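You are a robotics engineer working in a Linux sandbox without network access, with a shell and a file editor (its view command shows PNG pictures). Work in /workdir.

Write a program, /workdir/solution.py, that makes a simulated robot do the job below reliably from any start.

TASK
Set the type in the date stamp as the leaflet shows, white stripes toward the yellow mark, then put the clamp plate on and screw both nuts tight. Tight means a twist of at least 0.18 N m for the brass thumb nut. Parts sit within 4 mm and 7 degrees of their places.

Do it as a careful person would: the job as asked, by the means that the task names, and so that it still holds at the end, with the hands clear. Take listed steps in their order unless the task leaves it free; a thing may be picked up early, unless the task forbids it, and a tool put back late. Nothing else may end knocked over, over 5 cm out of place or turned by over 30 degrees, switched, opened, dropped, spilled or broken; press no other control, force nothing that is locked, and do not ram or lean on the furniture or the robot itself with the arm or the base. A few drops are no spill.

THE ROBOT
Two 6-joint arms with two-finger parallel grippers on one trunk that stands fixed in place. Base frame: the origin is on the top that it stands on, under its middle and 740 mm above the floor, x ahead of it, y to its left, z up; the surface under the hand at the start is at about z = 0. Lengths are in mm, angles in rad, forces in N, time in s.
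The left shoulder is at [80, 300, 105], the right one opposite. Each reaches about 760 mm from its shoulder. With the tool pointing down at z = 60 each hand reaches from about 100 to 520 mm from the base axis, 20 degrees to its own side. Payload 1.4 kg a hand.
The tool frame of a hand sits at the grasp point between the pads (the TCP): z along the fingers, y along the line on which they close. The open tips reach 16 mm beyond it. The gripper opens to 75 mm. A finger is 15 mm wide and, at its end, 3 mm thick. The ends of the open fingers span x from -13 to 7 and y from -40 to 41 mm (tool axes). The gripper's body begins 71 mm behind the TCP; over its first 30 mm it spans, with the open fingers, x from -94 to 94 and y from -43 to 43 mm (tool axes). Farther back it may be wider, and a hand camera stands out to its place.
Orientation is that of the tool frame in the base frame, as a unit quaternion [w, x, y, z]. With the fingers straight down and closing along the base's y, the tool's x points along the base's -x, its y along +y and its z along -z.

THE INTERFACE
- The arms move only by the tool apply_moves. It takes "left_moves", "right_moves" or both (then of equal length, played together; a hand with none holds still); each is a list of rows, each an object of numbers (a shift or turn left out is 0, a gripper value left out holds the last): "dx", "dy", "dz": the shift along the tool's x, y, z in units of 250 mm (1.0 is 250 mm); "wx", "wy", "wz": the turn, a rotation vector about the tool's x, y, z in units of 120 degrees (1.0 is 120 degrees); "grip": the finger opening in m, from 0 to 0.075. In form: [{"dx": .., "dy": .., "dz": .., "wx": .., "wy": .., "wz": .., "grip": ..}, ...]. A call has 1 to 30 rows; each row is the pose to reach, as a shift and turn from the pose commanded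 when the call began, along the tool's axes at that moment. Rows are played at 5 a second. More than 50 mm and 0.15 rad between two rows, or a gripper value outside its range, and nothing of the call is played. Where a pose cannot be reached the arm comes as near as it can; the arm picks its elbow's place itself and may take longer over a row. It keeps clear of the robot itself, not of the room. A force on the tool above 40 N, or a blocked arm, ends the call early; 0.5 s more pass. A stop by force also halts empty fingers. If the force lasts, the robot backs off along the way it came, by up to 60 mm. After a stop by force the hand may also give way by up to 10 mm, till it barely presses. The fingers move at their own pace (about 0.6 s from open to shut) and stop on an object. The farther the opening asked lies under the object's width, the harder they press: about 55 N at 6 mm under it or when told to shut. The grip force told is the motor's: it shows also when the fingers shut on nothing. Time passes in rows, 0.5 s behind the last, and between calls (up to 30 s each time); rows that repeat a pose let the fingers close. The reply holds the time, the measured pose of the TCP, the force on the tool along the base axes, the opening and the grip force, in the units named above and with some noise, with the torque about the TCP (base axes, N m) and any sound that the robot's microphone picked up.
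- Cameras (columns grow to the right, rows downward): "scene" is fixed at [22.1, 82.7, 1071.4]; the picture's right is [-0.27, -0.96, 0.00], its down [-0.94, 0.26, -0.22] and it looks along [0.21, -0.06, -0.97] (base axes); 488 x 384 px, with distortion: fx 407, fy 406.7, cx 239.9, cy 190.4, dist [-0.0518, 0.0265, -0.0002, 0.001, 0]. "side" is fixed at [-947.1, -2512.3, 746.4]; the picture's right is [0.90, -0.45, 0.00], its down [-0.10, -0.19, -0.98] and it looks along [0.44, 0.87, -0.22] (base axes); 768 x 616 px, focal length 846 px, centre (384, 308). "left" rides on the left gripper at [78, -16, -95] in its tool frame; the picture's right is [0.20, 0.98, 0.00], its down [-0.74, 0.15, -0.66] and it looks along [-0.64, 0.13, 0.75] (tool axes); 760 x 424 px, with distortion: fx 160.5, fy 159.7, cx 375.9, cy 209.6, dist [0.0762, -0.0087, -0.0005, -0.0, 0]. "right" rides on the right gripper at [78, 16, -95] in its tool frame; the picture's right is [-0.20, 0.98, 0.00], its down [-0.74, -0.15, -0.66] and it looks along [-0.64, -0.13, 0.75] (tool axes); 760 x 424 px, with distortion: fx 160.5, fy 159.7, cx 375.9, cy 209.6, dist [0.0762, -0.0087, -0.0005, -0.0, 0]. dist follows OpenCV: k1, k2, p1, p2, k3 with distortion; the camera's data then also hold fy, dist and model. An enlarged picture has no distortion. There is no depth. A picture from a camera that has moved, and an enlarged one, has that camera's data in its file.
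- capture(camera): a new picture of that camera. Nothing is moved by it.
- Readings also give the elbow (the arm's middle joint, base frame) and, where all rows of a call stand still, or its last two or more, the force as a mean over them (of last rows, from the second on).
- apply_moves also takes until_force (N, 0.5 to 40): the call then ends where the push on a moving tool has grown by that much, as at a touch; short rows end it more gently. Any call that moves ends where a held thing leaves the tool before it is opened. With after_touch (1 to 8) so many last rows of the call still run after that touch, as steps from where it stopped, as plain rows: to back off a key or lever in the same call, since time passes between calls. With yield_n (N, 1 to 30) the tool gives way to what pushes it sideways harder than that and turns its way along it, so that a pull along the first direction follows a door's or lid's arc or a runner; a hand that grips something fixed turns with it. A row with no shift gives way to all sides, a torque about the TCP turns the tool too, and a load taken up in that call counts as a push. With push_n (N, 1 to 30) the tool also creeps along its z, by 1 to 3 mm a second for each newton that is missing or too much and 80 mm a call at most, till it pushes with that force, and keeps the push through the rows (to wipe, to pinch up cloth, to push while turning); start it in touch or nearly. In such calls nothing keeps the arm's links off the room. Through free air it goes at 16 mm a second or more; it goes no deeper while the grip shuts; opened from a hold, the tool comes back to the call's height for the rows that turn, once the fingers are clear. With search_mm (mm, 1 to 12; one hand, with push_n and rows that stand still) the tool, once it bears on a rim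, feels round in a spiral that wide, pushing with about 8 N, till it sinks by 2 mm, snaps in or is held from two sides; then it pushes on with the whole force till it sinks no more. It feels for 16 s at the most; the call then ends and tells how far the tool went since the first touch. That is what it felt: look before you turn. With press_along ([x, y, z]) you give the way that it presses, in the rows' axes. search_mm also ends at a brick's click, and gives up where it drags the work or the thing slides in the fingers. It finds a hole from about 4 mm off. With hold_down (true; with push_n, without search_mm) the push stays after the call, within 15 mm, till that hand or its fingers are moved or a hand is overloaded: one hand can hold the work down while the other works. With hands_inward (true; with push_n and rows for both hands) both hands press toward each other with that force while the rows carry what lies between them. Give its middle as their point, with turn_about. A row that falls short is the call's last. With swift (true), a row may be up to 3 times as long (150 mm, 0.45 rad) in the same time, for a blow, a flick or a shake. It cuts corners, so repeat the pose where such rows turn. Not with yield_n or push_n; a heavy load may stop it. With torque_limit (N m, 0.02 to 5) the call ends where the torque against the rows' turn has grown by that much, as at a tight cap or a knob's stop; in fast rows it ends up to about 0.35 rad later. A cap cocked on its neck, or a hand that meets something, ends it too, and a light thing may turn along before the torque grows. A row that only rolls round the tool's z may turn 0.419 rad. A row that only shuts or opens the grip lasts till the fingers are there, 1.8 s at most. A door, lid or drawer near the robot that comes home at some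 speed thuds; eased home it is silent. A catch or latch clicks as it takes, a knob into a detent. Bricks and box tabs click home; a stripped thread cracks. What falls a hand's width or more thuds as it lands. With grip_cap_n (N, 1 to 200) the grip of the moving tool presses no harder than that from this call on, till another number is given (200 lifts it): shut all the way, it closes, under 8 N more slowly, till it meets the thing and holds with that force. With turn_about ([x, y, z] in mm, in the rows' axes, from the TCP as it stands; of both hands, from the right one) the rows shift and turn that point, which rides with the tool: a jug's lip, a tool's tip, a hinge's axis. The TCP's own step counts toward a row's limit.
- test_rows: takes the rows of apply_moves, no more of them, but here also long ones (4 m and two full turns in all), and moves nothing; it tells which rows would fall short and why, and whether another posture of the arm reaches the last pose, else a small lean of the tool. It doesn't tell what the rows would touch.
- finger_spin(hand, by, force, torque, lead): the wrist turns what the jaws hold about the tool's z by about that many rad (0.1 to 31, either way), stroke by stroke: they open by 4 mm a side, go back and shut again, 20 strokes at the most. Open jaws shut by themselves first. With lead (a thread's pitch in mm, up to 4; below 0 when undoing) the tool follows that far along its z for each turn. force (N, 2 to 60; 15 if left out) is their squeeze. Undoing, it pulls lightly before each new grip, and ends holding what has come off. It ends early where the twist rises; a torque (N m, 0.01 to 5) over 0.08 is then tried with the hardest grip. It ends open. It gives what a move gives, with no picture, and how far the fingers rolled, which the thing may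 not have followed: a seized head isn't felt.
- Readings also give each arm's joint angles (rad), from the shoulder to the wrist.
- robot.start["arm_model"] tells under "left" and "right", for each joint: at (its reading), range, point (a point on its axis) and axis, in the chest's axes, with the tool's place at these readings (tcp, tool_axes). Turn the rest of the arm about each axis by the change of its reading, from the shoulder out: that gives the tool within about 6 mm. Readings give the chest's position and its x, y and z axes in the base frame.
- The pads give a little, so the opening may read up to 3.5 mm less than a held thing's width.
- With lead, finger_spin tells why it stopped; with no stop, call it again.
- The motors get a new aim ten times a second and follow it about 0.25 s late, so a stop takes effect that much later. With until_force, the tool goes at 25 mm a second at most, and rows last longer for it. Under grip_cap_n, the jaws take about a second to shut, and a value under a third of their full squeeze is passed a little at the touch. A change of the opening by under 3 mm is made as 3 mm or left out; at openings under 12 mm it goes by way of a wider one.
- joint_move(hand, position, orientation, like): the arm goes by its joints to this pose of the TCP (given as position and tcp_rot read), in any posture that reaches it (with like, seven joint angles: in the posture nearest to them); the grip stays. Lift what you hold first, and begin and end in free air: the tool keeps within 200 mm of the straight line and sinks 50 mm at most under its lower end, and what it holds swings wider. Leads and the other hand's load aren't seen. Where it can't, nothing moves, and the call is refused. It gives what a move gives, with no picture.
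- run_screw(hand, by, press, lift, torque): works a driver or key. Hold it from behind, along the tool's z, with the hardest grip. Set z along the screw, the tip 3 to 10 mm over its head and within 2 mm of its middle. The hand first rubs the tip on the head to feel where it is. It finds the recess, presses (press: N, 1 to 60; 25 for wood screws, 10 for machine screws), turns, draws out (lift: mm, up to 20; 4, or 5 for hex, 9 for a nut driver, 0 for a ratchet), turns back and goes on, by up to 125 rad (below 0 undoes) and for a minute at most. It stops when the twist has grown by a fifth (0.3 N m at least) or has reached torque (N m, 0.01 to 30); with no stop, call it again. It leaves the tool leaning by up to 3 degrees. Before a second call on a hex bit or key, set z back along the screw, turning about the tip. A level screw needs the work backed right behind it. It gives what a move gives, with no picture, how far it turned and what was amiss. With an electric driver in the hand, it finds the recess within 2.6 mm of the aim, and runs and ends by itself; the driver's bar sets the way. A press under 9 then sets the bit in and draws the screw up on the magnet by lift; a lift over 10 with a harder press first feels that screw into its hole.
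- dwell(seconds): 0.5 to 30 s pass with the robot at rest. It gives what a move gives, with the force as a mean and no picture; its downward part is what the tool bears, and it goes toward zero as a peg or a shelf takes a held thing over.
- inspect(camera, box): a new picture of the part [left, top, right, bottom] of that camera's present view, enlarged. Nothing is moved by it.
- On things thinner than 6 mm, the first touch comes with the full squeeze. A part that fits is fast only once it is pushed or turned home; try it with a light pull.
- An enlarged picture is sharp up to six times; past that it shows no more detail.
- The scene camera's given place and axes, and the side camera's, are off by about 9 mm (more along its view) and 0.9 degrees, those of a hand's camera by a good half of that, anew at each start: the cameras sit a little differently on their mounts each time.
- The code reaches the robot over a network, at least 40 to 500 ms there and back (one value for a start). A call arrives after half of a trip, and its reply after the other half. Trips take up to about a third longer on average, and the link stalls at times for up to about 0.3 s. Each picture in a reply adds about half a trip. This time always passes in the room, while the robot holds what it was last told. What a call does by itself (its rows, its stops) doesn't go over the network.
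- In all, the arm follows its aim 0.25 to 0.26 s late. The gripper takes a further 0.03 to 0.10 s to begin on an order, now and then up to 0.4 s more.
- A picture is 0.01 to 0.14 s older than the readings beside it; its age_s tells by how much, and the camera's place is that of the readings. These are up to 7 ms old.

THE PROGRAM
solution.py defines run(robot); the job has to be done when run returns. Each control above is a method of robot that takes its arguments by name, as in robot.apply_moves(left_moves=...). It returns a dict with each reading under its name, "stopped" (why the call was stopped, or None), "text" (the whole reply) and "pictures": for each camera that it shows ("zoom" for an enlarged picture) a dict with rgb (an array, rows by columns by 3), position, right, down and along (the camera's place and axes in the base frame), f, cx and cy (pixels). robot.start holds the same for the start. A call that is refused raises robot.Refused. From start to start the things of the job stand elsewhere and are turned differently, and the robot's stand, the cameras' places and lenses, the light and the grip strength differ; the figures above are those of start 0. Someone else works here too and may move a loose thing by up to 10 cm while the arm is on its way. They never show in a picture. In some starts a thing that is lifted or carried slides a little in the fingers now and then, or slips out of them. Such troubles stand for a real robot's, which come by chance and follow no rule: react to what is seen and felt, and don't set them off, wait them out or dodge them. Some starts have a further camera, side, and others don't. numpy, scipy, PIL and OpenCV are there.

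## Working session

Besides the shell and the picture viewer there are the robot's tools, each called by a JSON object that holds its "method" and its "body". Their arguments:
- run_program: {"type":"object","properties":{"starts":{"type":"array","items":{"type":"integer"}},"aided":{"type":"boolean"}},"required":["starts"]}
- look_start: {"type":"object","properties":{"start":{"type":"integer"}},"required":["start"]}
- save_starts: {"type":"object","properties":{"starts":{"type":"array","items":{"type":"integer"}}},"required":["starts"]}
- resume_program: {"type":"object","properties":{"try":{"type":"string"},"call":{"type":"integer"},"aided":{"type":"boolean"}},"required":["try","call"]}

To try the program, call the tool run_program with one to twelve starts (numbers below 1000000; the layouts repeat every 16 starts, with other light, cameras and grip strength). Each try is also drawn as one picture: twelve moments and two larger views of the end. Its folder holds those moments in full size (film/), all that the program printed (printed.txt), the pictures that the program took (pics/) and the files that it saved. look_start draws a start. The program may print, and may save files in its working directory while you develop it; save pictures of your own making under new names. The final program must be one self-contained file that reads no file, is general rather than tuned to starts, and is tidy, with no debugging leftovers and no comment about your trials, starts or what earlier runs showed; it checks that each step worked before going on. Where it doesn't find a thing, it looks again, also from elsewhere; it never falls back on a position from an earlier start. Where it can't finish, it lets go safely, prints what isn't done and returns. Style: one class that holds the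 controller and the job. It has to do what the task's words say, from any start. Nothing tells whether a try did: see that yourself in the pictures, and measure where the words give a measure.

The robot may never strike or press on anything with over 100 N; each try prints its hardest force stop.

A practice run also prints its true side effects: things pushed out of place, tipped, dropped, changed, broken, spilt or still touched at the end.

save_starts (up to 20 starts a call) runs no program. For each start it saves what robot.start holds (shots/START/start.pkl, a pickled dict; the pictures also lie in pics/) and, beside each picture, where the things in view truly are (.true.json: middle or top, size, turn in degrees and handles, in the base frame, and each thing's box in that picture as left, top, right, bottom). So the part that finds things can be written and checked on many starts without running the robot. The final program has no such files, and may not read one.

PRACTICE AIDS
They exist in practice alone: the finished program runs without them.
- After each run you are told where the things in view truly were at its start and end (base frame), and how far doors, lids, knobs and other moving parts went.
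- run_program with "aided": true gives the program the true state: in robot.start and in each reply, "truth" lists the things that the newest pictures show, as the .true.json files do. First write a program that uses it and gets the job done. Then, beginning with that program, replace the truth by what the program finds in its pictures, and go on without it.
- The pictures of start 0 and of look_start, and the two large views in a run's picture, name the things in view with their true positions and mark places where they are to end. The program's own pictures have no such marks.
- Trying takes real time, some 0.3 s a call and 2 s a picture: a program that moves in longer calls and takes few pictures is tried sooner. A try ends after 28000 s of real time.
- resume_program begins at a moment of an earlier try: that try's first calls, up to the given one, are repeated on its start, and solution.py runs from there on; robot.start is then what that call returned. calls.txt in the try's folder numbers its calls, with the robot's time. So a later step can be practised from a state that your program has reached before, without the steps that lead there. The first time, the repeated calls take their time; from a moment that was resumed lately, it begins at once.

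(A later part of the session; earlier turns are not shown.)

{"method": "run_program", "body": {"starts": [208,209,210,211,212,213,214,215,216,217,218,219]}}

```text
start 208: the program ran to its end; ended at 925 s after 567 calls; force stops 0; side effects: none; picture: runs/071_start208/film.png
truly, at the start (base frame, mm): type holder middle [228.0, -118.0, 24.0], turned 6.0 degrees; red word block middle [346.0, 195.0, 17.0], turned -168.0 degrees; red day block middle [154.0, -296.0, 17.0], turned -116.0 degrees; red month block middle [467.0, 222.0, 17.0], turned -11.0 degrees; red year block middle [442.0, -394.0, 17.0], turned 132.0 degrees; blue word block middle [388.0, -358.0, 17.0], turned 81.0 degrees; blue day block middle [137.0, -32.0, 17.0], turned 34.0 degrees; blue month block middle [208.0, -363.0, 17.0], turned -119.0 degrees; blue year block middle [339.0, 28.0, 17.0], turned -135.0 degrees; clamp plate middle [427.0, -133.0, 4.0], turned -85.0 degrees; brass thumb nut middle [239.0, -22.0, 7.0], turned 37.0 degrees; brass thumb nut middle [299.0, -377.0, 7.0], turned 62.0 degrees; date stamp leaflet middle [603.0, -245.0, 133.0], turned -89.0 degrees
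truly, at the end (base frame, mm): type holder middle [228.0, -119.0, 24.0], turned 6.0 degrees; red word block middle [268.0, -100.0, 37.0], turned 5.0 degrees; red day block middle [236.0, -104.0, 37.0], turned 6.0 degrees; red month block middle [212.0, -106.0, 37.0], turned 6.0 degrees; red year block middle [180.0, -109.0, 37.0], turned 6.0 degrees; blue word block middle [271.0, -130.0, 37.0], turned 6.0 degrees; blue day block middle [238.0, -134.0, 37.0], turned 6.0 degrees; blue month block middle [214.0, -136.0, 37.0], turned 6.0 degrees; blue year block middle [182.0, -139.0, 37.0], turned 6.0 degrees; clamp plate middle [229.0, -118.0, 34.0], turned -174.0 degrees; brass thumb nut middle [125.0, -130.0, 45.0], turned 49.0 degrees; brass thumb nut middle [332.0, -109.0, 45.0], turned 110.0 degrees; date stamp leaflet middle [603.0, -245.0, 133.0], turned -89.0 degrees
The type is set and both nuts are tight.

start 209: the program ran to its end; ended at 926 s after 533 calls; force stops 0; side effects: none; picture: runs/071_start209/film.png
truly, at the start (base frame, mm): type holder middle [214.0, -59.0, 24.0], turned -4.0 degrees; red word block middle [299.0, -159.0, 17.0], turned -122.0 degrees; red day block middle [301.0, -211.0, 17.0], turned -173.0 degrees; red month block middle [359.0, 27.0, 17.0], turned -131.0 degrees; red year block middle [393.0, -255.0, 17.0], turned -23.0 degrees; blue word block middle [424.0, -343.0, 17.0], turned -167.0 degrees; blue day block middle [206.0, 204.0, 17.0], turned -26.0 degrees; blue month block middle [306.0, -273.0, 17.0], turned -3.0 degrees; blue year block middle [152.0, 58.0, 17.0], turned -90.0 degrees; clamp plate middle [452.0, 30.0, 4.0], turned -103.0 degrees; brass thumb nut middle [351.0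, 209.0, 7.0], turned 105.0 degrees; brass thumb nut middle [352.0, -181.0, 7.0], turned -179.0 degrees; date stamp leaflet middle [629.0, -50.0, 133.0], turned -90.0 degrees
truly, at the end (base frame, mm): type holder middle [214.0, -59.0, 24.0], turned -4.0 degrees; red word block middle [256.0, -47.0, 37.0], turned -4.0 degrees; red day block middle [224.0, -45.0, 37.0], turned -4.0 degrees; red month block middle [200.0, -43.0, 37.0], turned -4.0 degrees; red year block middle [168.0, -41.0, 37.0], turned -4.0 degrees; blue word block middle [254.0, -77.0, 37.0], turned -4.0 degrees; blue day block middle [221.0, -74.0, 37.0], turned -4.0 degrees; blue month block middle [198.0, -73.0, 37.0], turned -4.0 degrees; blue year block middle [166.0, -71.0, 37.0], turned -4.0 degrees; clamp plate middle [213.0, -59.0, 34.0], turned 176.0 degrees; brass thumb nut middle [110.0, -52.0, 45.0], turned 35.0 degrees; brass thumb nut middle [318.0, -66.0, 45.0], turned -172.0 degrees; date stamp leaflet middle [629.0, -50.0, 133.0], turned -90.0 degrees
The type is set and both nuts are tight.

start 210: the program ran to its end; ended at 880 s after 541 calls; force stops 0; side effects: none; picture: runs/071_start210/film.png
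truly, at the start (base frame, mm): type holder middle [317.0, 164.0, 24.0], turned -137.0 degrees; red word block middle [428.0, 401.0, 17.0], turned -67.0 degrees; red day block middle [276.0, -31.0, 17.0], turned 98.0 degrees; red month block middle [245.0, 226.0, 17.0], turned 117.0 degrees; red year block middle [78.0, -110.0, 17.0], turned 161.0 degrees; blue word block middle [157.0, 34.0, 17.0], turned -109.0 degrees; blue day block middle [675.0, 311.0, 17.0], turned -40.0 degrees; blue month block middle [242.0, -106.0, 17.0], turned -16.0 degrees; blue year block middle [549.0, 342.0, 17.0], turned -140.0 degrees; clamp plate middle [405.0, 80.0, 4.0], turned 65.0 degrees; brass thumb nut middle [482.0, 258.0, 7.0], turned 69.0 degrees; brass thumb nut middle [86.0, -37.0, 7.0], turned 28.0 degrees; date stamp leaflet middle [528.0, -63.0, 133.0], turned -133.0 degrees
truly, at the end (base frame, mm): type holder middle [317.0, 163.0, 24.0], turned -137.0 degrees; red word block middle [296.0, 124.0, 37.0], turned -138.0 degrees; red day block middle [320.0, 147.0, 37.0], turned -138.0 degrees; red month block middle [338.0, 163.0, 37.0], turned -138.0 degrees; red year block middle [362.0, 184.0, 37.0], turned -138.0 degrees; blue word block middle [276.0, 146.0, 37.0], turned -138.0 degrees; blue day block middle [301.0, 169.0, 37.0], turned -137.0 degrees; blue month block middle [317.0, 185.0, 37.0], turned -137.0 degrees; blue year block middle [341.0, 206.0, 37.0], turned -137.0 degrees; clamp plate middle [316.0, 164.0, 34.0], turned 43.0 degrees; brass thumb nut middle [393.0, 234.0, 45.0], turned -125.0 degrees; brass thumb nut middle [240.0, 93.0, 45.0], turned 58.0 degrees; date stamp leaflet middle [528.0, -63.0, 133.0], turned -133.0 degrees
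The type is set and both nuts are tight.

start 211: the program ran to its end; ended at 1013 s after 664 calls; force stops 0; side effects: none; picture: runs/071_start211/film.png
truly, at the start (base frame, mm): type holder middle [297.0, 127.0, 24.0], turned 99.0 degrees; red word block middle [583.0, -64.0, 17.0], turned -137.0 degrees; red day block middle [127.0, 75.0, 17.0], turned -154.0 degrees; red month block middle [505.0, -55.0, 17.0], turned -148.0 degrees; red year block middle [486.0, -5.0, 17.0], turned 143.0 degrees; blue word block middle [468.0, 103.0, 17.0], turned 99.0 degrees; blue day block middle [331.0, -36.0, 17.0], turned 157.0 degrees; blue month block middle [33.0, 81.0, 17.0], turned 108.0 degrees; blue year block middle [676.0, 32.0, 17.0], turned 144.0 degrees; clamp plate middle [345.0, -118.0, 4.0], turned 175.0 degrees; brass thumb nut middle [524.0, -174.0, 7.0], turned -98.0 degrees; brass thumb nut middle [-7.0, -152.0, 7.0], turned -97.0 degrees; date stamp leaflet middle [374.0, -349.0, 133.0], turned -179.0 degrees
truly, at the end (base frame, mm): type holder middle [296.0, 126.0, 24.0], turned 100.0 degrees; red word block middle [275.0, 165.0, 37.0], turned 100.0 degrees; red day block middle [281.0, 132.0, 37.0], turned 99.0 degrees; red month block middle [284.0, 109.0, 37.0], turned 99.0 degrees; red year block middle [290.0, 78.0, 37.0], turned 99.0 degrees; blue word block middle [304.0, 170.0, 37.0], turned 100.0 degrees; blue day block middle [309.0, 138.0, 37.0], turned 100.0 degrees; blue month block middle [313.0, 115.0, 37.0], turned 100.0 degrees; blue year block middle [319.0, 83.0, 37.0], turned 100.0 degrees; clamp plate middle [297.0, 125.0, 34.0], turned 99.0 degrees; brass thumb nut middle [314.0,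 24.0, 45.0], turned -98.0 degrees; brass thumb nut middle [279.0, 229.0, 45.0], turned -38.0 degrees; date stamp leaflet middle [374.0, -349.0, 133.0], turned -179.0 degrees
Trouble: there is no room to take the nut 2.
The type is set and both nuts are tight.

start 212: the program ran to its end; ended at 847 s after 560 calls; force stops 0; side effects: none; picture: runs/071_start212/film.png
truly, at the start (base frame, mm): type holder middle [300.0, 200.0, 24.0], turned -141.0 degrees; red word block middle [495.0, 552.0, 17.0], turned 70.0 degrees; red day block middle [80.0, 54.0, 17.0], turned -46.0 degrees; red month block middle [543.0, 298.0, 17.0], turned -178.0 degrees; red year block middle [213.0, -67.0, 17.0], turned 87.0 degrees; blue word block middle [263.0, -110.0, 17.0], turned 85.0 degrees; blue day block middle [484.0, 333.0, 17.0], turned -57.0 degrees; blue month block middle [69.0, -141.0, 17.0], turned 86.0 degrees; blue year block middle [474.0, 488.0, 17.0], turned 127.0 degrees; clamp plate middle [412.0, 177.0, 4.0], turned -139.0 degrees; brass thumb nut middle [420.0, 434.0, 7.0], turned 153.0 degrees; brass thumb nut middle [239.0, 300.0, 7.0], turned 22.0 degrees; date stamp leaflet middle [546.0, 69.0, 133.0], turned -134.0 degrees
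truly, at the end (base frame, mm): type holder middle [299.0, 200.0, 24.0], turned -141.0 degrees; red word block middle [277.0, 163.0, 37.0], turned -141.0 degrees; red day block middle [303.0, 183.0, 37.0], turned -141.0 degrees; red month block middle [321.0, 198.0, 37.0], turned -141.0 degrees; red year block middle [346.0, 218.0, 37.0], turned -141.0 degrees; blue word block middle [258.0, 185.0, 37.0], turned -141.0 degrees; blue day block middle [283.0, 206.0, 37.0], turned -141.0 degrees; blue month block middle [301.0, 220.0, 37.0], turned -140.0 degrees; blue year block middle [326.0, 241.0, 37.0], turned -140.0 degrees; clamp plate middle [300.0, 200.0, 34.0], turned -141.0 degrees; brass thumb nut middle [219.0, 134.0, 45.0], turned 76.0 degrees; brass thumb nut middle [380.0, 265.0, 45.0], turned -17.0 degrees; date stamp leaflet middle [546.0, 69.0, 133.0], turned -134.0 degrees
Trouble: the left arm stopped short.
The type is set and both nuts are tight.

start 213: the program ran to its end; ended at 868 s after 574 calls; force stops 0; side effects: none; picture: runs/071_start213/film.png
truly, at the start (base frame, mm): type holder middle [145.0, 49.0, 24.0], turned 69.0 degrees; red word block middle [302.0, 163.0, 17.0], turned -30.0 degrees; red day block middle [393.0, -324.0, 17.0], turned 100.0 degrees; red month block middle [425.0, 335.0, 17.0], turned 104.0 degrees; red year block middle [491.0, -83.0, 17.0], turned -75.0 degrees; blue word block middle [486.0, -335.0, 17.0], turned 98.0 degrees; blue day block middle [542.0, 203.0, 17.0], turned -84.0 degrees; blue month block middle [226.0, -338.0, 17.0], turned 18.0 degrees; blue year block middle [467.0, 41.0, 17.0], turned -121.0 degrees; clamp plate middle [387.0, -96.0, 4.0], turned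 -84.0 degrees; brass thumb nut middle [259.0, -53.0, 7.0], turned 19.0 degrees; brass thumb nut middle [148.0, -290.0, 7.0], turned -140.0 degrees; date stamp leaflet middle [629.0, -50.0, 133.0], turned -90.0 degrees
truly, at the end (base frame, mm): type holder middle [145.0, 50.0, 24.0], turned 69.0 degrees; red word block middle [145.0, 94.0, 37.0], turned 69.0 degrees; red day block middle [134.0, 64.0, 37.0], turned 69.0 degrees; red month block middle [125.0, 42.0, 37.0], turned 69.0 degrees; red year block middle [114.0, 12.0, 37.0], turned 69.0 degrees; blue word block middle [173.0, 83.0, 37.0], turned 69.0 degrees; blue day block middle [161.0, 52.0, 37.0], turned 69.0 degrees; blue month block middle [153.0, 30.0, 37.0], turned 69.0 degrees; blue year block middle [141.0, 0.0, 37.0], turned 69.0 degrees; clamp plate middle [144.0, 50.0, 34.0], turned -111.0 degrees; brass thumb nut middle [182.0, 147.0, 45.0], turned -135.0 degrees; brass thumb nut middle [107.0, -47.0, 45.0], turned -102.0 degrees; date stamp leaflet middle [629.0, -50.0, 133.0], turned -90.0 degrees
Trouble: the blue year block wasn't gripped as planned.
The type is set and both nuts are tight.

start 214: the program ran to its end; ended at 981 s after 700 calls; force stops 0; side effects: none; picture: runs/071_start214/film.png
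truly, at the start (base frame, mm): type holder middle [248.0, 78.0, 24.0], turned -135.0 degrees; red word block middle [310.0, 304.0, 17.0], turned 148.0 degrees; red day block middle [123.0, -77.0, 17.0], turned -58.0 degrees; red month block middle [505.0, 307.0, 17.0], turned -94.0 degrees; red year block middle [279.0, -194.0, 17.0], turned -2.0 degrees; blue word block middle [128.0, 206.0, 17.0], turned 62.0 degrees; blue day block middle [217.0, 162.0, 17.0], turned -175.0 degrees; blue month block middle [294.0, -53.0, 17.0], turned 17.0 degrees; blue year block middle [533.0, 264.0, 17.0], turned -99.0 degrees; clamp plate middle [390.0, 77.0, 4.0], turned -146.0 degrees; brass thumb nut middle [424.0, 445.0, 7.0], turned 110.0 degrees; brass thumb nut middle [101.0, -114.0, 7.0], turned 137.0 degrees; date stamp leaflet middle [499.0, -59.0, 133.0], turned -135.0 degrees
truly, at the end (base frame, mm): type holder middle [248.0, 78.0, 24.0], turned -135.0 degrees; red word block middle [229.0, 38.0, 37.0], turned -135.0 degrees; red day block middle [252.0, 61.0, 37.0], turned -135.0 degrees; red month block middle [269.0, 78.0, 37.0], turned -135.0 degrees; red year block middle [292.0, 101.0, 37.0], turned -135.0 degrees; blue word block middle [208.0, 59.0, 37.0], turned -135.0 degrees; blue day block middle [232.0, 83.0, 37.0], turned -135.0 degrees; blue month block middle [249.0, 99.0, 37.0], turned -135.0 degrees; blue year block middle [271.0, 122.0, 37.0], turned -135.0 degrees; clamp plate middle [247.0, 77.0, 34.0], turned 45.0 degrees; brass thumb nut middle [322.0, 151.0, 45.0], turned 34.0 degrees; brass thumb nut middle [174.0, 5.0, 45.0], turned -69.0 degrees; date stamp leaflet middle [499.0, -59.0, 133.0], turned -135.0 degrees
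Trouble: the right arm stopped short.
Trouble: nut 2 didn't take the thread.
The type is set and both nuts are tight.

start 215: the program ran to its end; ended at 1038 s after 736 calls; force stops 0; side effects: none; picture: runs/071_start215/film.png
truly, at the start (base frame, mm): type holder middle [383.0, -32.0, 24.0], turned -178.0 degrees; red word block middle [651.0, -168.0, 17.0], turned 151.0 degrees; red day block middle [194.0, -153.0, 17.0], turned -83.0 degrees; red month block middle [497.0, 130.0, 17.0], turned 163.0 degrees; red year block middle [91.0, 24.0, 17.0], turned 91.0 degrees; blue word block middle [304.0, -192.0, 17.0], turned -168.0 degrees; blue day block middle [317.0, 137.0, 17.0], turned 40.0 degrees; blue month block middle [-11.0, -107.0, 17.0], turned -124.0 degrees; blue year block middle [634.0, 89.0, 17.0], turned -45.0 degrees; clamp plate middle [414.0, -128.0, 4.0], turned -179.0 degrees; brass thumb nut middle [722.0, -10.0, 7.0], turned -40.0 degrees; brass thumb nut middle [206.0, -30.0, 7.0], turned 167.0 degrees; date stamp leaflet middle [382.0, -343.0, 133.0], turned -177.0 degrees
truly, at the end (base frame, mm): type holder middle [382.0, -33.0, 24.0], turned -177.0 degrees; red word block middle [342.0, -50.0, 37.0], turned -177.0 degrees; red day block middle [375.0, -49.0, 37.0], turned -177.0 degrees; red month block middle [398.0, -48.0, 37.0], turned -177.0 degrees; red year block middle [430.0, -47.0, 37.0], turned -178.0 degrees; blue word block middle [341.0, -21.0, 37.0], turned -177.0 degrees; blue day block middle [374.0, -19.0, 37.0], turned -177.0 degrees; blue month block middle [397.0, -18.0, 37.0], turned -177.0 degrees; blue year block middle [429.0, -17.0, 37.0], turned -177.0 degrees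; clamp plate middle [382.0, -34.0, 34.0], turned -177.0 degrees; brass thumb nut middle [279.0, -38.0, 45.0], turned -171.0 degrees; brass thumb nut middle [486.0, -29.0, 45.0], turned 158.0 degrees; date stamp leaflet middle [382.0, -343.0, 133.0], turned -177.0 degrees
The type is set and both nuts are tight.

start 216: the program ran to its end; ended at 73 s after 62 calls; force stops 0; side effects: none; picture: runs/071_start216/film.png
truly, at the start (base frame, mm): type holder middle [252.0, 220.0, 24.0], turned -178.0 degrees; red word block middle [345.0, 345.0, 17.0], turned -37.0 degrees; red day block middle [269.0, -150.0, 17.0], turned -23.0 degrees; red month block middle [339.0, 415.0, 17.0], turned 143.0 degrees; red year block middle [413.0, 317.0, 17.0], turned -19.0 degrees; blue word block middle [145.0, 26.0, 17.0], turned -90.0 degrees; blue day block middle [536.0, 379.0, 17.0], turned -167.0 degrees; blue month block middle [194.0, -31.0, 17.0], turned 152.0 degrees; blue year block middle [588.0, 426.0, 17.0], turned -28.0 degrees; clamp plate middle [441.0, 57.0, 4.0], turned 46.0 degrees; brass thumb nut middle [527.0, 290.0, 7.0], turned -5.0 degrees; brass thumb nut middle [293.0, 16.0, 7.0], turned -46.0 degrees; date stamp leaflet middle [551.0, -56.0, 133.0], turned -135.0 degrees
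truly, at the end (base frame, mm): type holder middle [252.0, 220.0, 24.0], turned -178.0 degrees; red word block middle [345.0, 345.0, 17.0], turned -37.0 degrees; red day block middle [269.0, -150.0, 17.0], turned -23.0 degrees; red month block middle [339.0, 415.0, 17.0], turned 143.0 degrees; red year block middle [413.0, 317.0, 17.0], turned -19.0 degrees; blue word block middle [145.0, 26.0, 17.0], turned -90.0 degrees; blue day block middle [536.0, 379.0, 17.0], turned -167.0 degrees; blue month block middle [194.0, -31.0, 17.0], turned 152.0 degrees; blue year block middle [588.0, 426.0, 17.0], turned -28.0 degrees; clamp plate middle [441.0, 57.0, 4.0], turned 46.0 degrees; brass thumb nut middle [527.0, 290.0, 7.0], turned -5.0 degrees; brass thumb nut middle [293.0, 16.0, 7.0], turned -46.0 degrees; date stamp leaflet middle [551.0, -56.0, 133.0], turned -135.0 degrees
Giving up: the right arm stopped short.
Not done: red day block, red month block, red year block, red word block, blue day block, blue month block, blue year block, blue word block, clamp plate, nut 1, nut 2.

start 217: the program ran to its end; ended at 920 s after 626 calls; force stops 0; side effects: none; picture: runs/071_start217/film.png
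truly, at the start (base frame, mm): type holder middle [239.0, 195.0, 24.0], turned 171.0 degrees; red word block middle [407.0, 290.0, 17.0], turned 118.0 degrees; red day block middle [516.0, 106.0, 17.0], turned -95.0 degrees; red month block middle [579.0, 315.0, 17.0], turned 27.0 degrees; red year block middle [307.0, -41.0, 17.0], turned -63.0 degrees; blue word block middle [145.0, -122.0, 17.0], turned -23.0 degrees; blue day block middle [445.0, 327.0, 17.0], turned 71.0 degrees; blue month block middle [272.0, -83.0, 17.0], turned 94.0 degrees; blue year block middle [660.0, 355.0, 17.0], turned -71.0 degrees; clamp plate middle [412.0, 111.0, 4.0], turned -127.0 degrees; brass thumb nut middle [522.0, 226.0, 7.0], turned 13.0 degrees; brass thumb nut middle [152.0, 52.0, 7.0], turned 21.0 degrees; date stamp leaflet middle [551.0, -56.0, 133.0], turned -135.0 degrees
truly, at the end (base frame, mm): type holder middle [248.0, 185.0, 24.0], turned 174.0 degrees; red word block middle [206.0, 175.0, 37.0], turned 174.0 degrees; red day block middle [238.0, 171.0, 37.0], turned 174.0 degrees; red month block middle [262.0, 169.0, 37.0], turned 174.0 degrees; red year block middle [294.0, 166.0, 37.0], turned 174.0 degrees; blue word block middle [208.0, 204.0, 37.0], turned 174.0 degrees; blue day block middle [241.0, 201.0, 37.0], turned 174.0 degrees; blue month block middle [265.0, 199.0, 37.0], turned 174.0 degrees; blue year block middle [297.0, 196.0, 37.0], turned 174.0 degrees; clamp plate middle [248.0, 186.0, 34.0], turned -6.0 degrees; brass thumb nut middle [144.0, 196.0, 45.0], turned 123.0 degrees; brass thumb nut middle [351.0, 175.0, 45.0], turned -164.0 degrees; date stamp leaflet middle [551.0, -56.0, 133.0], turned -135.0 degrees
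Trouble: the red word block isn't where it was.
Trouble: the left arm stopped short.
The type is set and both nuts are tight.

start 218: the program ran to its end; ended at 903 s after 536 calls; force stops 0; side effects: none; picture: runs/071_start218/film.png
truly, at the start (base frame, mm): type holder middle [264.0, 221.0, 24.0], turned 50.0 degrees; red word block middle [554.0, 233.0, 17.0], turned 2.0 degrees; red day block middle [304.0, 111.0, 17.0], turned 35.0 degrees; red month block middle [421.0, 265.0, 17.0], turned -147.0 degrees; red year block middle [382.0, 333.0, 17.0], turned 17.0 degrees; blue word block middle [214.0, 25.0, 17.0], turned 72.0 degrees; blue day block middle [605.0, 275.0, 17.0], turned 11.0 degrees; blue month block middle [162.0, 68.0, 17.0], turned -74.0 degrees; blue year block middle [478.0, 456.0, 17.0], turned 49.0 degrees; clamp plate middle [433.0, 122.0, 4.0], turned 41.0 degrees; brass thumb nut middle [444.0, 372.0, 7.0], turned -178.0 degrees; brass thumb nut middle [172.0, -30.0, 7.0], turned 164.0 degrees; date stamp leaflet middle [506.0, -30.0, 133.0], turned -135.0 degrees
truly, at the end (base frame, mm): type holder middle [264.0, 221.0, 24.0], turned 50.0 degrees; red word block middle [278.0, 262.0, 37.0], turned 50.0 degrees; red day block middle [258.0, 237.0, 37.0], turned 50.0 degrees; red month block middle [242.0, 219.0, 37.0], turned 50.0 degrees; red year block middle [222.0, 194.0, 37.0], turned 50.0 degrees; blue word block middle [303.0, 244.0, 37.0], turned 50.0 degrees; blue day block middle [282.0, 219.0, 37.0], turned 50.0 degrees; blue month block middle [266.0, 200.0, 37.0], turned 50.0 degrees; blue year block middle [246.0, 176.0, 37.0], turned 50.0 degrees; clamp plate middle [263.0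, 221.0, 34.0], turned 50.0 degrees; brass thumb nut middle [197.0, 141.0, 45.0], turned -44.0 degrees; brass thumb nut middle [331.0, 301.0, 45.0], turned 98.0 degrees; date stamp leaflet middle [506.0, -30.0, 133.0], turned -135.0 degrees
The type is set and both nuts are tight.

start 219: the program ran to its end; ended at 811 s after 578 calls; force stops 0; side effects: none; picture: runs/071_start219/film.png
truly, at the start (base frame, mm): type holder middle [319.0, 165.0, 24.0], turned -91.0 degrees; red word block middle [299.0, 436.0, 17.0], turned -69.0 degrees; red day block middle [564.0, -104.0, 17.0], turned 165.0 degrees; red month block middle [350.0, 510.0, 17.0], turned 149.0 degrees; red year block middle [486.0, -47.0, 17.0], turned -132.0 degrees; blue word block middle [207.0, -209.0, 17.0], turned -113.0 degrees; blue day block middle [414.0, 340.0, 17.0], turned 74.0 degrees; blue month block middle [407.0, 8.0, 17.0], turned -143.0 degrees; blue year block middle [183.0, 207.0, 17.0], turned -14.0 degrees; clamp plate middle [417.0, 180.0, 4.0], turned 83.0 degrees; brass thumb nut middle [230.0, 123.0, 7.0], turned 42.0 degrees; brass thumb nut middle [493.0, 212.0, 7.0], turned 117.0 degrees; date stamp leaflet middle [629.0, 150.0, 133.0], turned -90.0 degrees
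truly, at the end (base frame, mm): type holder middle [318.0, 165.0, 24.0], turned -91.0 degrees; red word block middle [332.0, 124.0, 37.0], turned -91.0 degrees; red day block middle [333.0, 156.0, 37.0], turned -91.0 degrees; red month block middle [333.0, 180.0, 37.0], turned -91.0 degrees; red year block middle [334.0, 212.0, 37.0], turned -91.0 degrees; blue word block middle [303.0, 125.0, 37.0], turned -91.0 degrees; blue day block middle [303.0, 157.0, 37.0], turned -91.0 degrees; blue month block middle [303.0, 181.0, 37.0], turned -91.0 degrees; blue year block middle [304.0, 213.0, 37.0], turned -91.0 degrees; clamp plate middle [317.0, 164.0, 34.0], turned -91.0 degrees; brass thumb nut middle [317.0, 61.0, 45.0], turned -145.0 degrees; brass thumb nut middle [320.0, 269.0, 45.0], turned -45.0 degrees; date stamp leaflet middle [629.0, 150.0, 133.0], turned -90.0 degrees
Trouble: the red word block isn't where it was.
The type is set and both nuts are tight.
```

```bash
cd /workdir && ls runs/071_start216 runs/071_start216/pics | head -80; cat runs/071_start216/printed.txt; cut -c1-260 runs/071_start216/calls.txt
```

```text
runs/071_start216:
calls.txt
film
film.png
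pics
printed.txt
solution.py

runs/071_start216/pics:
000_left.json
000_left.png
000_right.json
000_right.png
000_scene.json
000_scene.png
000_side.json
000_side.png
001_zoom.json
001_zoom.png
002_zoom.json
002_zoom.png
003_zoom.json
003_zoom.png
004_zoom.json
004_zoom.png
005_zoom.json
005_zoom.png
006_zoom.json
006_zoom.png
007_zoom.json
007_zoom.png
008_zoom.json
008_zoom.png
009_zoom.json
009_zoom.png
010_zoom.json
010_zoom.png
012_zoom.json
012_zoom.png
013_zoom.json
013_zoom.png
014_zoom.json
014_zoom.png
015_zoom.json
015_zoom.png
016_zoom.json
016_zoom.png
017_zoom.json
017_zoom.png
023_zoom.json
023_zoom.png
024_zoom.json
024_zoom.png
025_zoom.json
025_zoom.png
026_zoom.json
026_zoom.png
027_zoom.json
027_zoom.png
028_zoom.json
028_zoom.png
030_zoom.json
030_zoom.png
031_zoom.json
031_zoom.png
032_zoom.json
032_zoom.png
033_zoom.json
033_zoom.png
035_zoom.json
035_zoom.png
036_zoom.json
036_zoom.png
038_zoom.json
038_zoom.png
041_zoom.json
041_zoom.png
042_zoom.json
042_zoom.png
043_zoom.json
Giving up: the right arm stopped short.
Not done: red day block, red month block, red year block, red word block, blue day block, blue month block, blue year block, blue word block, clamp plate, nut 1, nut 2.
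1 0.2 s inspect
2 0.9 s inspect
3 1.7 s inspect
4 2.5 s inspect
5 2.9 s inspect
6 3.4 s inspect
7 3.8 s inspect
8 4.4 s inspect
9 4.8 s inspect
10 5.4 s inspect
11 5.9 s inspect
12 6.3 s inspect
13 6.8 s inspect
14 7.2 s inspect
15 7.6 s inspect
16 8.1 s inspect
17 9.2 s joint_move
18 10.8 s apply_moves
19 11.8 s joint_move
20 13.5 s apply_moves
21 13.8 s inspect
22 14.5 s inspect
23 14.9 s inspect
24 15.3 s inspect
25 15.8 s inspect
26 16.3 s inspect
27 16.8 s inspect
28 17.2 s inspect
29 17.6 s inspect
30 18.0 s inspect
31 20.8 s apply_moves
32 21.1 s inspect
33 21.8 s inspect
34 22.3 s inspect
35 27.6 s apply_moves
36 27.8 s inspect
37 28.3 s inspect
38 28.8 s inspect
39 29.4 s inspect
40 29.9 s inspect
41 30.4 s inspect
42 35.9 s apply_moves
43 39.1 s apply_moves
44 39.4 s inspect
45 39.8 s inspect
46 40.3 s inspect
47 40.9 s inspect
48 41.4 s inspect
49 46.9 s apply_moves
50 47.9 s apply_moves
51 49.8 s apply_moves
52 53.9 s apply_moves
53 54.2 s inspect
54 54.6 s inspect
55 55.1 s inspect
56 55.5 s inspect
57 58.0 s apply_moves
58 59.9 s apply_moves
59 64.7 s apply_moves
60 65.7 s joint_move
61 71.0 s apply_moves
62 72.8 s apply_moves
```

View /workdir/runs/071_start216/film.png

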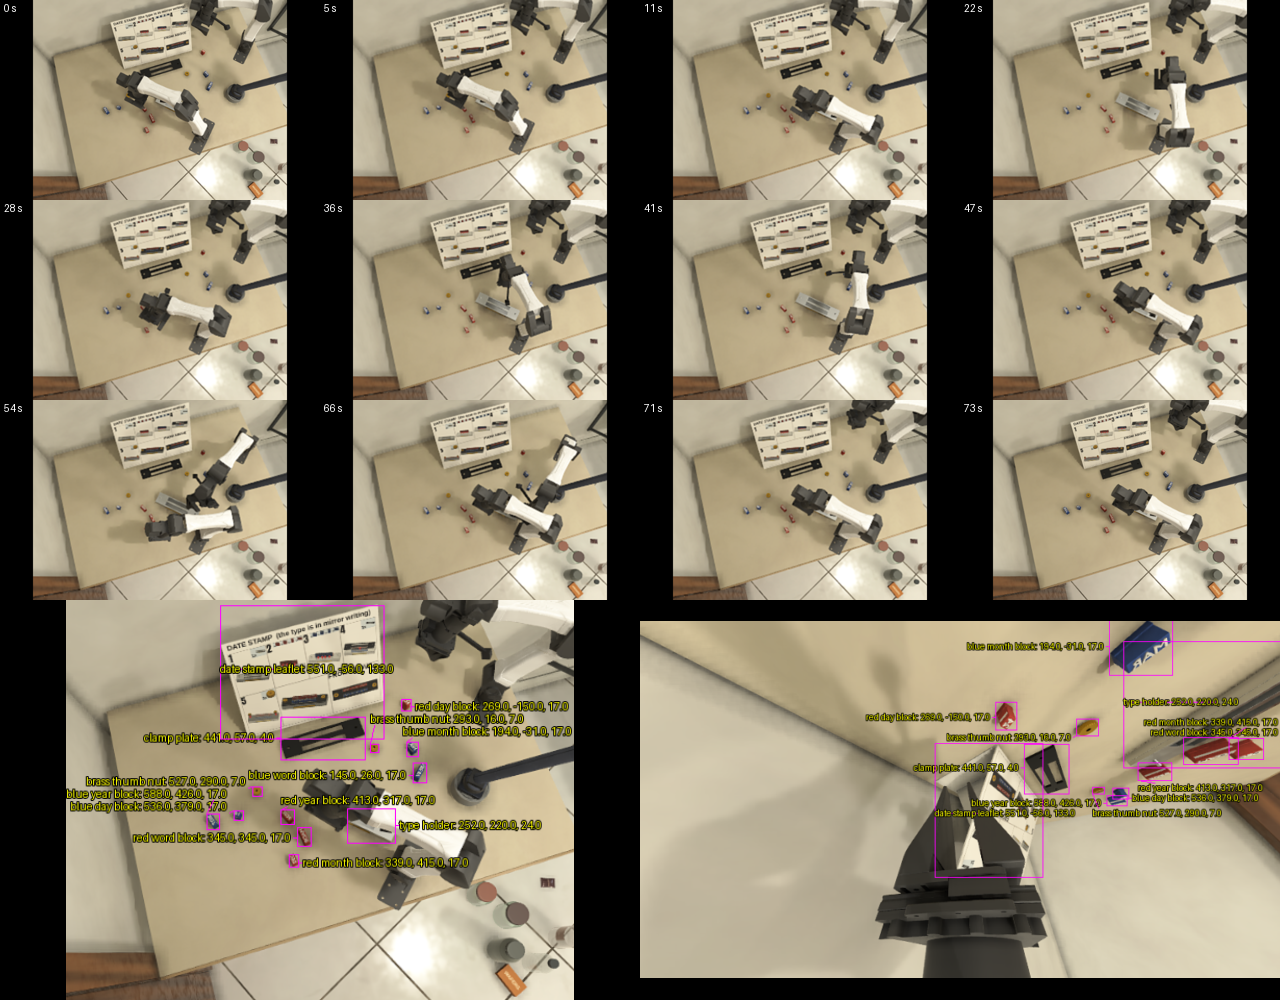

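```bash
cd /workdir && cat src/c_move.py
```

```text
    # ---------------------------------------------------------------------- keeping clear

    @staticmethod
    def spheres(arm, joints, gap):
        """Centres and radii of spheres that cover an arm, for one posture or many."""
        frames = arm_frames(arm.base, joints)
        wrist = [(WRIST, 0, 0, 36), (66, 0, 64, 41), (0, 0, 0, 40)]
        forearm = [(x, 0, 60, 36) for x in (50, 95, 140, 185)] + [(8, 0, 32, 55)]
        upper_arm = [(0, 0, 255, 50)] + [(0, 0, z, 36) for z in (200, 150, 100, 50, 0)]
        groups = [np.array(group) for group in
                  (hand_spheres(arm.side, gap), wrist, forearm, upper_arm, [(0, 0, -62, 40)])]
        centres = [carry(frames[k], group[:, :3]) for k, group in zip((6, 3, 2, 1, 0), groups)]
        return np.concatenate(centres, -2), np.vstack(groups)[:, 3]

    def room(self, centres, radii, spare=()):
        """How far groups of spheres stay from the fixtures and the parts, beyond the margins."""
        obstacles = [(planes, 3) for planes, _ in self.body] + list(self.fixtures.values())
        for part in self.parts:
            if part.known and part not in spare and part.parent not in self.arms:
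                to_part = inv(self.where(part))
                obstacles += [(planes @ to_part, 2.0) for planes in part.shape.solids]
        return outside(obstacles, centres, radii)

    def partner(self, arm):
        return self.arms[arm is self.arms[0]]

    def own_clearance(self, arm, postures, gap, alone=False):
        """The room between an arm and the rest of the robot, which judges that by its readings."""
        spheres = self.spheres(arm, postures - arm.offset, gap)
        hand = stretch(spheres, np.flatnonzero(spheres[1][GRIPPER_PART] > 10))
        upper, upper_radii = stretch(spheres, UPPER_PART)
        room = np.minimum(apart(*hand, upper, upper_radii + GUARDS),
                          apart(*stretch(spheres, WRIST_PART), upper, upper_radii + 20))
        frames = arm_frames(arm.base, postures - arm.offset)
        room = np.minimum(room, (inv(frames[0]) @ frames[4])[..., 0, 3] - 60)    # the wrist's lead
        other, moving = self.partner(arm), stretch(spheres, MOVING_PART)
        others, radii = self.spheres(other, other.reading, other.gap)
        guards = np.maximum(np.pad(GUARDS, (len(radii) - len(GUARDS), 0)), 22)
        others = stretch((others, radii + guards), FIXED_PART if alone else radii > 10)
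        room = np.min([room, apart(*moving, *others), outside(self.body, *moving)], 0)
        for posture, excess in arm.refusals:
            room = room - excess * np.exp(-np.square(postures - posture).sum(-1) / 0.3)
        return room

    def clearance(self, arm, postures, gap, spare=(), loaded=True, alone=False):
        """The room round an arm and its load; `alone` supposes the other arm to make way."""
        room = self.own_clearance(arm, postures, gap, alone)
        spheres = self.spheres(arm, postures, gap)
        centres, radii = stretch(spheres, MOVING_PART)
        if loaded and arm.held is not None:
            tools = arm_frames(arm.base, postures)[-1]
            points = carry(tools @ arm.held.local, arm.held.shape.point[::6])
            small = np.ones(points.shape[-2])
            other = self.partner(arm)
            others = self.spheres(other, self.posture(other), other.gap)
            others = stretch(others, FIXED_PART) if alone else others
            room = np.min([room, apart(points, 4 * small, *stretch(spheres, UPPER_PART)),
                           apart(points, 12 * small, *others)], 0)
            centres, radii = np.concatenate([centres, points], -2), np.r_[radii, small]
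        floor = 0 if all(part.known for part in self.parts) else 35    # over what isn't found yet
        room = np.minimum(room, (centres[..., 2] - radii).min(-1) - floor)
        return np.minimum(room, self.room(centres, radii, spare))

    @staticmethod
    def leeway(arm, postures):
        """How far postures are from the joints' limits; negative where there is no posture."""
        readings = postures - arm.offset
        margins = np.minimum(readings - arm.lowest, arm.highest - readings)
        return np.nan_to_num(margins.min(-1), nan=-1)

    @staticmethod
    def subdivide(arm, postures, shift, turn):
        """Postures along a path that is straight in the joints, in steps no larger than given."""
        result = [postures[0]]
        for first, second in zip(postures, postures[1:]):
            tools = arm_frames(arm.base, np.linspace(first, second, 17))[-1]
            shifts = norm(np.diff(tools[:, :3, 3], axis=0), axis=1) / shift
            turns = norm(np.diff(tools[:, :3, :3], axis=0), axis=(1, 2)) / 2 ** 0.5 / turn
            way = np.r_[0, np.cumsum(np.maximum(shifts, turns) + 1e-6)]
            marks = np.linspace(0, way[-1], int(way[-1]) + 2)[1:]
            shares = np.interp(marks, way, np.linspace(0, 1, 17))
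            result += list(first + shares[:, None] * (second - first))
        return np.array(result)

    def route(self, arm, goal, gap):
        """Postures that lead to the goal with room to spare; None if no way is found."""
        ends = np.array([self.posture(arm), goal])
        rooms = self.clearance(arm, ends, gap)
        places = arm_frames(arm.base, ends)[-1][:, :3, 3]
        lifts = np.array([(0, -0.5 / reach, -0.5 / 280, 0.3 / 280, 0, 0)
                          for reach in norm((places - arm.base[:3, 3])[:, :2], axis=1)])
        heights = [(0, 0), (0, 30), (30, 0), (30, 30), (60, 60), (100, 100)]
        best = Record(cost=np.inf)
        for trial in range(600):
            scatter = self.random.normal(size=(4, 6)) * (0.3, 0.3, 0.3, 0.2, 0.2, 0.6)
            if trial < 40 or trial % 4 == 0:
                plain = trial < len(heights)
                height = heights[trial] if plain else self.random.uniform(0, 120, 2)
                stops = np.linspace(*(ends + lifts * np.reshape(height, (2, 1))), 4)
                stops[1:3] += (scatter[0] + scatter[1:3] / 2) * (0 if plain else min(trial / 40, 2))
            else:
                stops = best.stops + scatter * self.random.uniform(size=(4, 1)) ** 3
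            stops = np.clip(stops, np.minimum(arm.lowest + arm.offset + 0.03, ends.min(0)),
                            np.maximum(arm.highest + arm.offset - 0.03, ends.max(0)))
            postures = self.subdivide(arm, [ends[0], *stops, goal], 12, 0.08)
            distances = norm(arm_frames(arm.base, postures)[-1][:, :3, 3] - places[:, None], axis=2)
            needed, wished = (np.minimum((rooms[:, None] + rate * distances).min(0), most) - 2
                              for rate, most in ((0.03, 6), (0.15, 14)))
            room = self.clearance(arm, postures, gap)
            lack = np.maximum(needed - room, 0).sum()
            cost = 100 + lack if lack else (wished - room).max()
            if cost < best.cost:
                best = Record(cost=cost, stops=stops)
            if best.cost < trial / 10:
                break
        return self.corners([ends[0], *best.stops, goal]) if best.cost < 100 else None

    @staticmethod
    def corners(path):
        """A path from its second posture on, with a halt at each bend, lest the arm cut it."""
        path = [path[0], *(b for a, b in zip(path, path[1:]) if norm(b - a) > 1e-6)]
        bends = [b for a, b, c in zip(path, path[1:], path[2:])
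                 if unit(b - a) @ unit(c - b) < 0.999]
        return [*np.repeat(np.reshape(bends, (-1, 6)), 2, 0), path[-1]]

    # ----------------------------------------------------------------------------- moving

    def call(self, control, **arguments):
        """Use a control of the robot and take in its readings."""
        try:
            reply = getattr(self.robot, control)(**arguments)
        except self.robot.Refused as refusal:
            raise RuntimeError(f"{control} was refused: {refusal}") from refusal
        for arm in self.arms:
            self.read(arm, reply)
        return reply

    def play(self, arm, commands, gap=None, **options):
        """Command these joint readings, one a row; tells whether no torque limit ended the move."""
        twisting = "torque_limit" in options
        for first in range(0, len(commands), 22):
            path = np.array([arm.command, *commands[first:first + 22]])
            tools = arm_frames(arm.base, path)[-1]
            steps = np.array([between(tools[0], tool) for tool in tools[1:]])
            steps /= np.repeat([250, np.radians(120)], 3)
            rows = [dict(zip(("dx", "dy", "dz", "wx", "wy", "wz"), row)) for row in steps.tolist()]
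            if gap is not None:
                rows[0]["grip"] = min(float(gap), 75) / 1000
            reply = self.call("apply_moves", **{arm.name + "_moves": rows}, **options)
            arm.command = path[-1]
            if (reply["stopped"] or "out of reach" in reply["text"]
                    or abs(arm.reading - arm.command).max() > (0.3 if twisting else 0.09)):
                arm.command, arm.astray = arm.reading, True
                if "would meet" in reply["text"]:
                    self.shy_away(arm, path)
                elif twisting:
                    return False
                raise RuntimeError(f"the {arm.name} arm stopped short")
        return True

    def shy_away(self, arm, path):
        """The robot wouldn't come closer to itself: note the place, and go back a little."""
        here = self.posture(arm)
        arm.refusals.append((here, max(self.own_clearance(arm, here, arm.gap), 0) + 5))
        self.regain(arm, path[max(norm(path - arm.reading, axis=1).argmin() - 2, 0)])

    def follow(self, arm, postures, gap=None, pace=38, free=True, **options):
        """Move through true postures. Each joint's command leads by what friction holds it back."""
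        path = np.array([arm.reading, *(np.array(postures) - arm.offset - arm.drift)])
        extreme = turning = arm.reading
        commands = [arm.command]
        for aim in self.subdivide(arm, path, pace, 0.125)[1:]:
            ahead = (aim - extreme) * (2 * arm.rising - 1)
            turns = ahead < -0.003
            arm.rising = arm.rising ^ turns
            turning = np.where(turns, extreme, turning)
            extreme = np.where(turns | (ahead > 0), aim, extreme)
            commands.append(aim - arm.lag[arm.rising, range(6)])
        arrived = self.play(arm, self.subdivide(arm, commands, 47, 0.142)[1:], gap, **options)
        if free and abs(arm.reading - aim).max() < 0.025:
            surprise = np.where(abs(aim - turning) > 0.006, arm.reading - aim, 0)
            arm.lag += 0.1 * surprise
            arm.lag[arm.rising, range(6)] += 0.15 * surprise
        return arrived

    def settle(self, arm, target, tolerance=0.7):
        """Nudge the joints that fall short of a pose nearby: they stick and slip."""
        for _ in range(4):
            miss = between(self.where(arm), target)
            if norm(miss * (1, 1, 0, 30, 30, 60)) < tolerance and abs(miss[2]) < 2:
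                return
            need = self.reach(arm, target) - self.posture(arm)
            back = need * (2 * arm.rising - 1) < 0
            turns = back & (abs(need) > 0.0025)
            arm.rising = arm.rising ^ turns
            lead = np.where(turns, -0.7 * arm.lag[arm.rising, range(6)], arm.command - arm.reading)
            self.play(arm, [arm.reading + lead + need * (turns | ~back)])

    def reach(self, arm, tool):
        posture = arm_joints(arm.base, tool)
        if self.leeway(arm, posture).min() < 0.004:
            raise RuntimeError(f"a pose is out of the {arm.name} arm's reach")
        return posture

    def glide(self, arm, target, gap=None, pace=10, free=True):
        """Move the tool along a straight line."""
        here = self.where(arm)
        step = between(here, target)
        count = int(max(norm(step[:3]) / pace, norm(step[3:]) / 0.1)) + 1
        tools = np.array([moved(here, step * k / count) for k in range(1, count + 1)])
        self.follow(arm, self.reach(arm, tools), gap, 1.2 * pace, free)

    def rise(self, arm, height):
        """Lift the tool straight up; where its reach ends, the shoulder does the rest."""
        heights = np.linspace(0, height, int(height / 12) + 2)
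        postures = [self.posture(arm)]
        for step in heights[1:]:
            posture = arm_joints(arm.base, pose(step * Z) @ self.where(arm))
            if self.leeway(arm, posture) < 0.01:
                distance = norm((self.where(arm) - arm.base)[:2, 3])
                posture = postures[-1] - heights[1] / distance * np.eye(6)[1]
            postures.append(posture)
        self.follow(arm, postures[1:], pace=15, free=False)

    def grip(self, arm, gap):
        self.play(arm, [arm.command], gap)

    def regain(self, arm, readings=None):
        """After a stop the commanded pose isn't known; a move by the joints sets it anew."""
        if arm.astray:
            tool = arm_frames(arm.base, arm.reading if readings is None else readings)[-1]
            orientation = np.roll(Rotation.from_matrix(tool[:3, :3]).as_quat(), 1)
            self.call("joint_move", hand=arm.name, position=tool[:3, 3].tolist(),
                      orientation=orientation.tolist(), like=list(arm.angles))
            arm.command, arm.astray = arm_joints(arm.base, tool), False

    def make_way(self, arm, postures):
        """Move the other arm off if it is near these postures."""
        other = self.partner(arm)
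        others = stretch(self.spheres(other, self.posture(other), other.gap), MOVING_PART)
        if apart(*self.spheres(arm, np.array(postures), 75), *others).min() < 50:
            self.park(other, away_from=postures)

    def travel(self, arm, goal, gap=None):
        """Go to a posture, round all that is in the way; the other arm makes way if it has to."""
        self.regain(arm)
        width = max(arm.gap, gap or 0)
        self.make_way(arm, [goal])
        path = self.route(arm, goal, width)
        if path is None:
            straight = self.subdivide(arm, [self.posture(arm), goal], 80, 1)
            self.park(self.partner(arm), away_from=straight)
            path = self.route(arm, goal, width)
        if path is None:
            raise RuntimeError(f"no way is free for the {arm.name} arm")
        self.follow(arm, path, gap)

    def park(self, arm, swing=0.0, away_from=()):
        """Fold an arm up, swung about that far inward, and clear of these postures of the other."""
        self.regain(arm)
        other = self.partner(arm)
        swings = np.outer(np.linspace(-1.5, 1.5, 21), np.eye(6)[0])
        postures = np.vstack([FOLDED + swings, RAISED + swings])
        merit = (5 * np.minimum(self.clearance(arm, postures, 75), 20)
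                 - 15 * abs(postures[:, 0] + arm.side * swing) + 25 * postures[:, 2])
        moving = stretch(self.spheres(arm, postures, 75), MOVING_PART)
        for posture in away_from:
            distance = apart(*moving, *self.spheres(other, posture, 75))
            merit += 2 * np.minimum(distance, 60) / len(away_from)
        for goal in postures[np.argsort(-merit)[:4]]:
            if norm(goal - self.posture(arm)) < 0.1:
                return
            path = self.route(arm, goal, arm.gap)
            if path is not None:
                self.follow(arm, path)
                return

    # --------------------------------------------------------------------------- planning

    def grasp_costs(self, arm, part, places, grasps, seating=False):
        """What it costs to have each grasp on a part at each place, and at which of its twins."""
        twins = part.shape.twins
        tools = (places[:, None] @ twins)[:, :, None] @ np.array([grasp.tool for grasp in grasps])
        away = tools.copy()
        away[..., :3, 3] += 42 * (Z if seating else -tools[..., :3, 2])
        postures = arm_joints(arm.base, np.array([tools, away]))
        slack = 0.02 if part.parent is arm else 0
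        leeway = self.leeway(arm, postures).min(0) + slack
        tilt = np.arccos(np.clip(-tools[..., 2, 2], -1, 1))
        costs = np.full(tilt.shape, np.inf)
        widths = np.array([grasp.width for grasp in grasps])
        spare = [part, self.holder, self.plate] if seating and part not in self.blocks else [part]
        for width in set(widths):
            fit = (leeway > 0.04) & (tilt < 1.1) & (widths == width)
            if fit.any():
                room = self.clearance(arm, postures[:, fit], width + 8, spare, loaded=False,
                                      alone=True).min(0) + 100 * slack
                costs[fit] = np.where(room > 0, 0.6 * np.exp(-room / 5), np.inf)
        costs += [grasp.cost for grasp in grasps]
        if seating and part in self.nuts:    # there has to be room for the first turn
            turnable = np.all([np.roll(costs, k, 1) < np.inf for k in range(4)], 0)
            strokes = turnable.sum(1, keepdims=True)
            costs += np.where(strokes > 0, 0.4 * np.maximum(4 - strokes, 0), np.inf)
        costs += (8 if seating else 0.8) * tilt ** 2 + 0.4 * np.exp(-np.maximum(leeway, 0) / 0.12)
        for name, failure in part.failures:
            near = norm((tools - failure)[..., :3, :] * (60, 60, 60, 1), axis=(-1, -2)) < 15
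            costs += 0.7 * near * (name == arm.name)
        return costs.min(1), costs.argmin(1)

    def relay_places(self, part, rests):
        """Poses on free stretches of the table where a part can be set down to be taken anew."""
        shape = part.shape
        spots = box(np.arange(-60, 640, 30), np.arange(-560, 560, 30), [15])
        spots = spots[(np.c_[spots, np.ones(len(spots))] @ self.table.T).max(1) < -25]
        merit = np.minimum(self.room(spots[:, None], np.zeros(1), [part]), shape.radius + 40)
        for arm in self.arms:
            distance = norm((spots - arm.base[:3, 3])[:, :2], axis=1)
            merit -= 0.08 * np.maximum(abs(distance - 320) - 80, 0)
        merit -= 0.03 * norm(spots - self.where(part)[:3, 3], axis=1)
        turns = spins(12)[:, None] @ np.array(rests)
        places = []
        for _ in range(9):
            spot = spots[merit.argmax()]
            merit[norm(spots - spot, axis=1) < 80] = -np.inf
            places += list(pose(spot * (1, 1, 0)) @ turns.reshape(-1, 4, 4))
        points = carry(np.array(places), shape.point[::4])
        inside = (points @ self.table[:, :3].T + self.table[:, 3]).max((1, 2)) < 0
        room = self.room(points, np.zeros(points.shape[1]), [part])
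        return np.array(places)[inside & (room > 10)]

    def free_seats(self, part):
        """The poses on the holder that a part may take."""
        return [seat for seat in part.places
                if not any(other is not part and other.parent is self.holder and other.known
                           and other.shape.colour == part.shape.colour
                           and norm((other.local - seat)[:3, 3]) < 8 for other in self.parts)]

    def relay_costs(self, arm, part, goals, places, grasps):
        """The costs and twins of grasp_costs, for goals on the holder and places on the table."""
        return map(np.vstack, zip(self.grasp_costs(arm, part, goals, grasps, seating=True),
                                  self.grasp_costs(arm, part, places, grasps)))

    def plan(self, part):
        """The next move toward a part's seat: an arm and a grasp or, if it is held, where it goes.

        It tries the direct way first, then by setting the part down upright, then in any way.
        """
        seats = self.free_seats(part)
        goals = self.where(self.holder) @ np.array(seats)
        grasps = part.shape.grasps
        # A block that stands free turns with the closing pads, so it may be taken a little askew.
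        standing = part in self.blocks and part.parent is None
        twists = np.array([0, -0.2, 0.2, -0.4, 0.4] if standing else [0])
        middle = self.middle(part)
        starts = np.array([pose(middle, twist * Z) @ pose(-middle) @ self.where(part)
                           for twist in twists])
        for rests, bound in (([], 2.4), ([SAME], 6), (part.shape.landings, np.inf)):
            places = self.relay_places(part, rests) if rests else goals[:0]
            costs = np.hstack([next(self.relay_costs(arm, part, goals, places, grasps))
                               for arm in self.arms])
            value = np.r_[np.zeros(len(goals)), np.full(len(places), np.inf)]
            for _ in range(4):
                onward = (costs + value[:, None]).min(0) + 1
                value[len(goals):] = (costs + onward).min(1)[len(goals):]
            if part.parent in self.arms:
                hold = Record(tool=inv(part.local), width=part.parent.gap, cost=0)
                own, twins = self.relay_costs(part.parent, part, goals, places, [hold])
                total = own[:, 0] + value + 1
            else:
                own, twins = np.concatenate([self.grasp_costs(arm, part, starts, grasps)
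                                             for arm in self.arms], -1)
                total = (own + onward + 4 * abs(twists)[:, None]).ravel()
            best = total.argmin()
            if total[best] < bound:
                twin = part.shape.twins[int(twins.flat[best])]
                if part.parent in self.arms:
                    return Record(seated=best < len(goals), place=[*seats, *places][best] @ twin)
                twist, side, choice = np.unravel_index(best, (len(twists), 2, len(grasps)))
                tool = inv(self.where(part)) @ starts[twist] @ twin @ grasps[choice].tool
                return Record(arm=self.arms[side], width=grasps[choice].width, tool=tool)
        return None

    def viewpoint(self, arms, parts, weights):
        """An arm and a posture from which its camera sees many of the parts, and their marks."""
        places = np.array([self.where(part) for part in parts])
        targets = np.array([self.middle(part) for part in parts])
        # Once the type is set, each row hides the inner side of the other.
        outer = np.array([np.sign(part.local[1, 3] * part.local[1, 1]) for part in parts])
        outer *= [part.parent is self.holder for part in parts]
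        best = Record(merit=-np.inf)
        for arm in arms:
            postures = self.random.uniform((-1.7, -0.7, -0.9, 0, -0.5, -1.9),
                                           (1.7, 1.1, 1.0, 1.5, 0.5, 1.9), (9000, 6))
            tools = arm_frames(arm.base, postures)[-1]
            keep = (abs(tools[:, 2, 3] - 150) < 55) & (tools[:, 2, 2] < -0.75)
            keep &= self.leeway(arm, postures) > 0.06
            postures, cameras = postures[keep], tools[keep] @ self.cameras[arm.name].local
            seen = carry(inv(cameras), targets)
            distance = norm(seen, axis=2)
            across, down = np.moveaxis(seen[..., :2] / np.maximum(seen[..., 2:], 1), -1, 0)
            visible = (abs(across) < 1.2) & (down > -0.85) & (down < -0.25) & (distance < 420)
            eyes = np.moveaxis(carry(inv(places), cameras[:, :3, 3]), 0, 1)
            aside = np.where(outer, outer * eyes[..., 1], abs(eyes[..., 1]))
            worth = np.where([part.shape.mark is not None for part in parts],
                             np.clip(aside / distance ** 2 * 800 - 0.8, 0.1, 1), 0.5)
            merit = (visible * worth) @ weights - 0.15 * norm(postures - self.posture(arm), axis=1)
            merit[self.clearance(arm, postures, 75, alone=True) < 25] = -np.inf
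            k = merit.argmax()
            if merit[k] > best.merit:
                shown = [parts[i] for i in np.argsort(-worth[k] * weights) if visible[k, i]]
                best = Record(merit=merit[k], arm=arm, posture=postures[k], parts=shown)
        if best.merit == -np.inf:
            raise RuntimeError("there is no place to look from")
        return best
```

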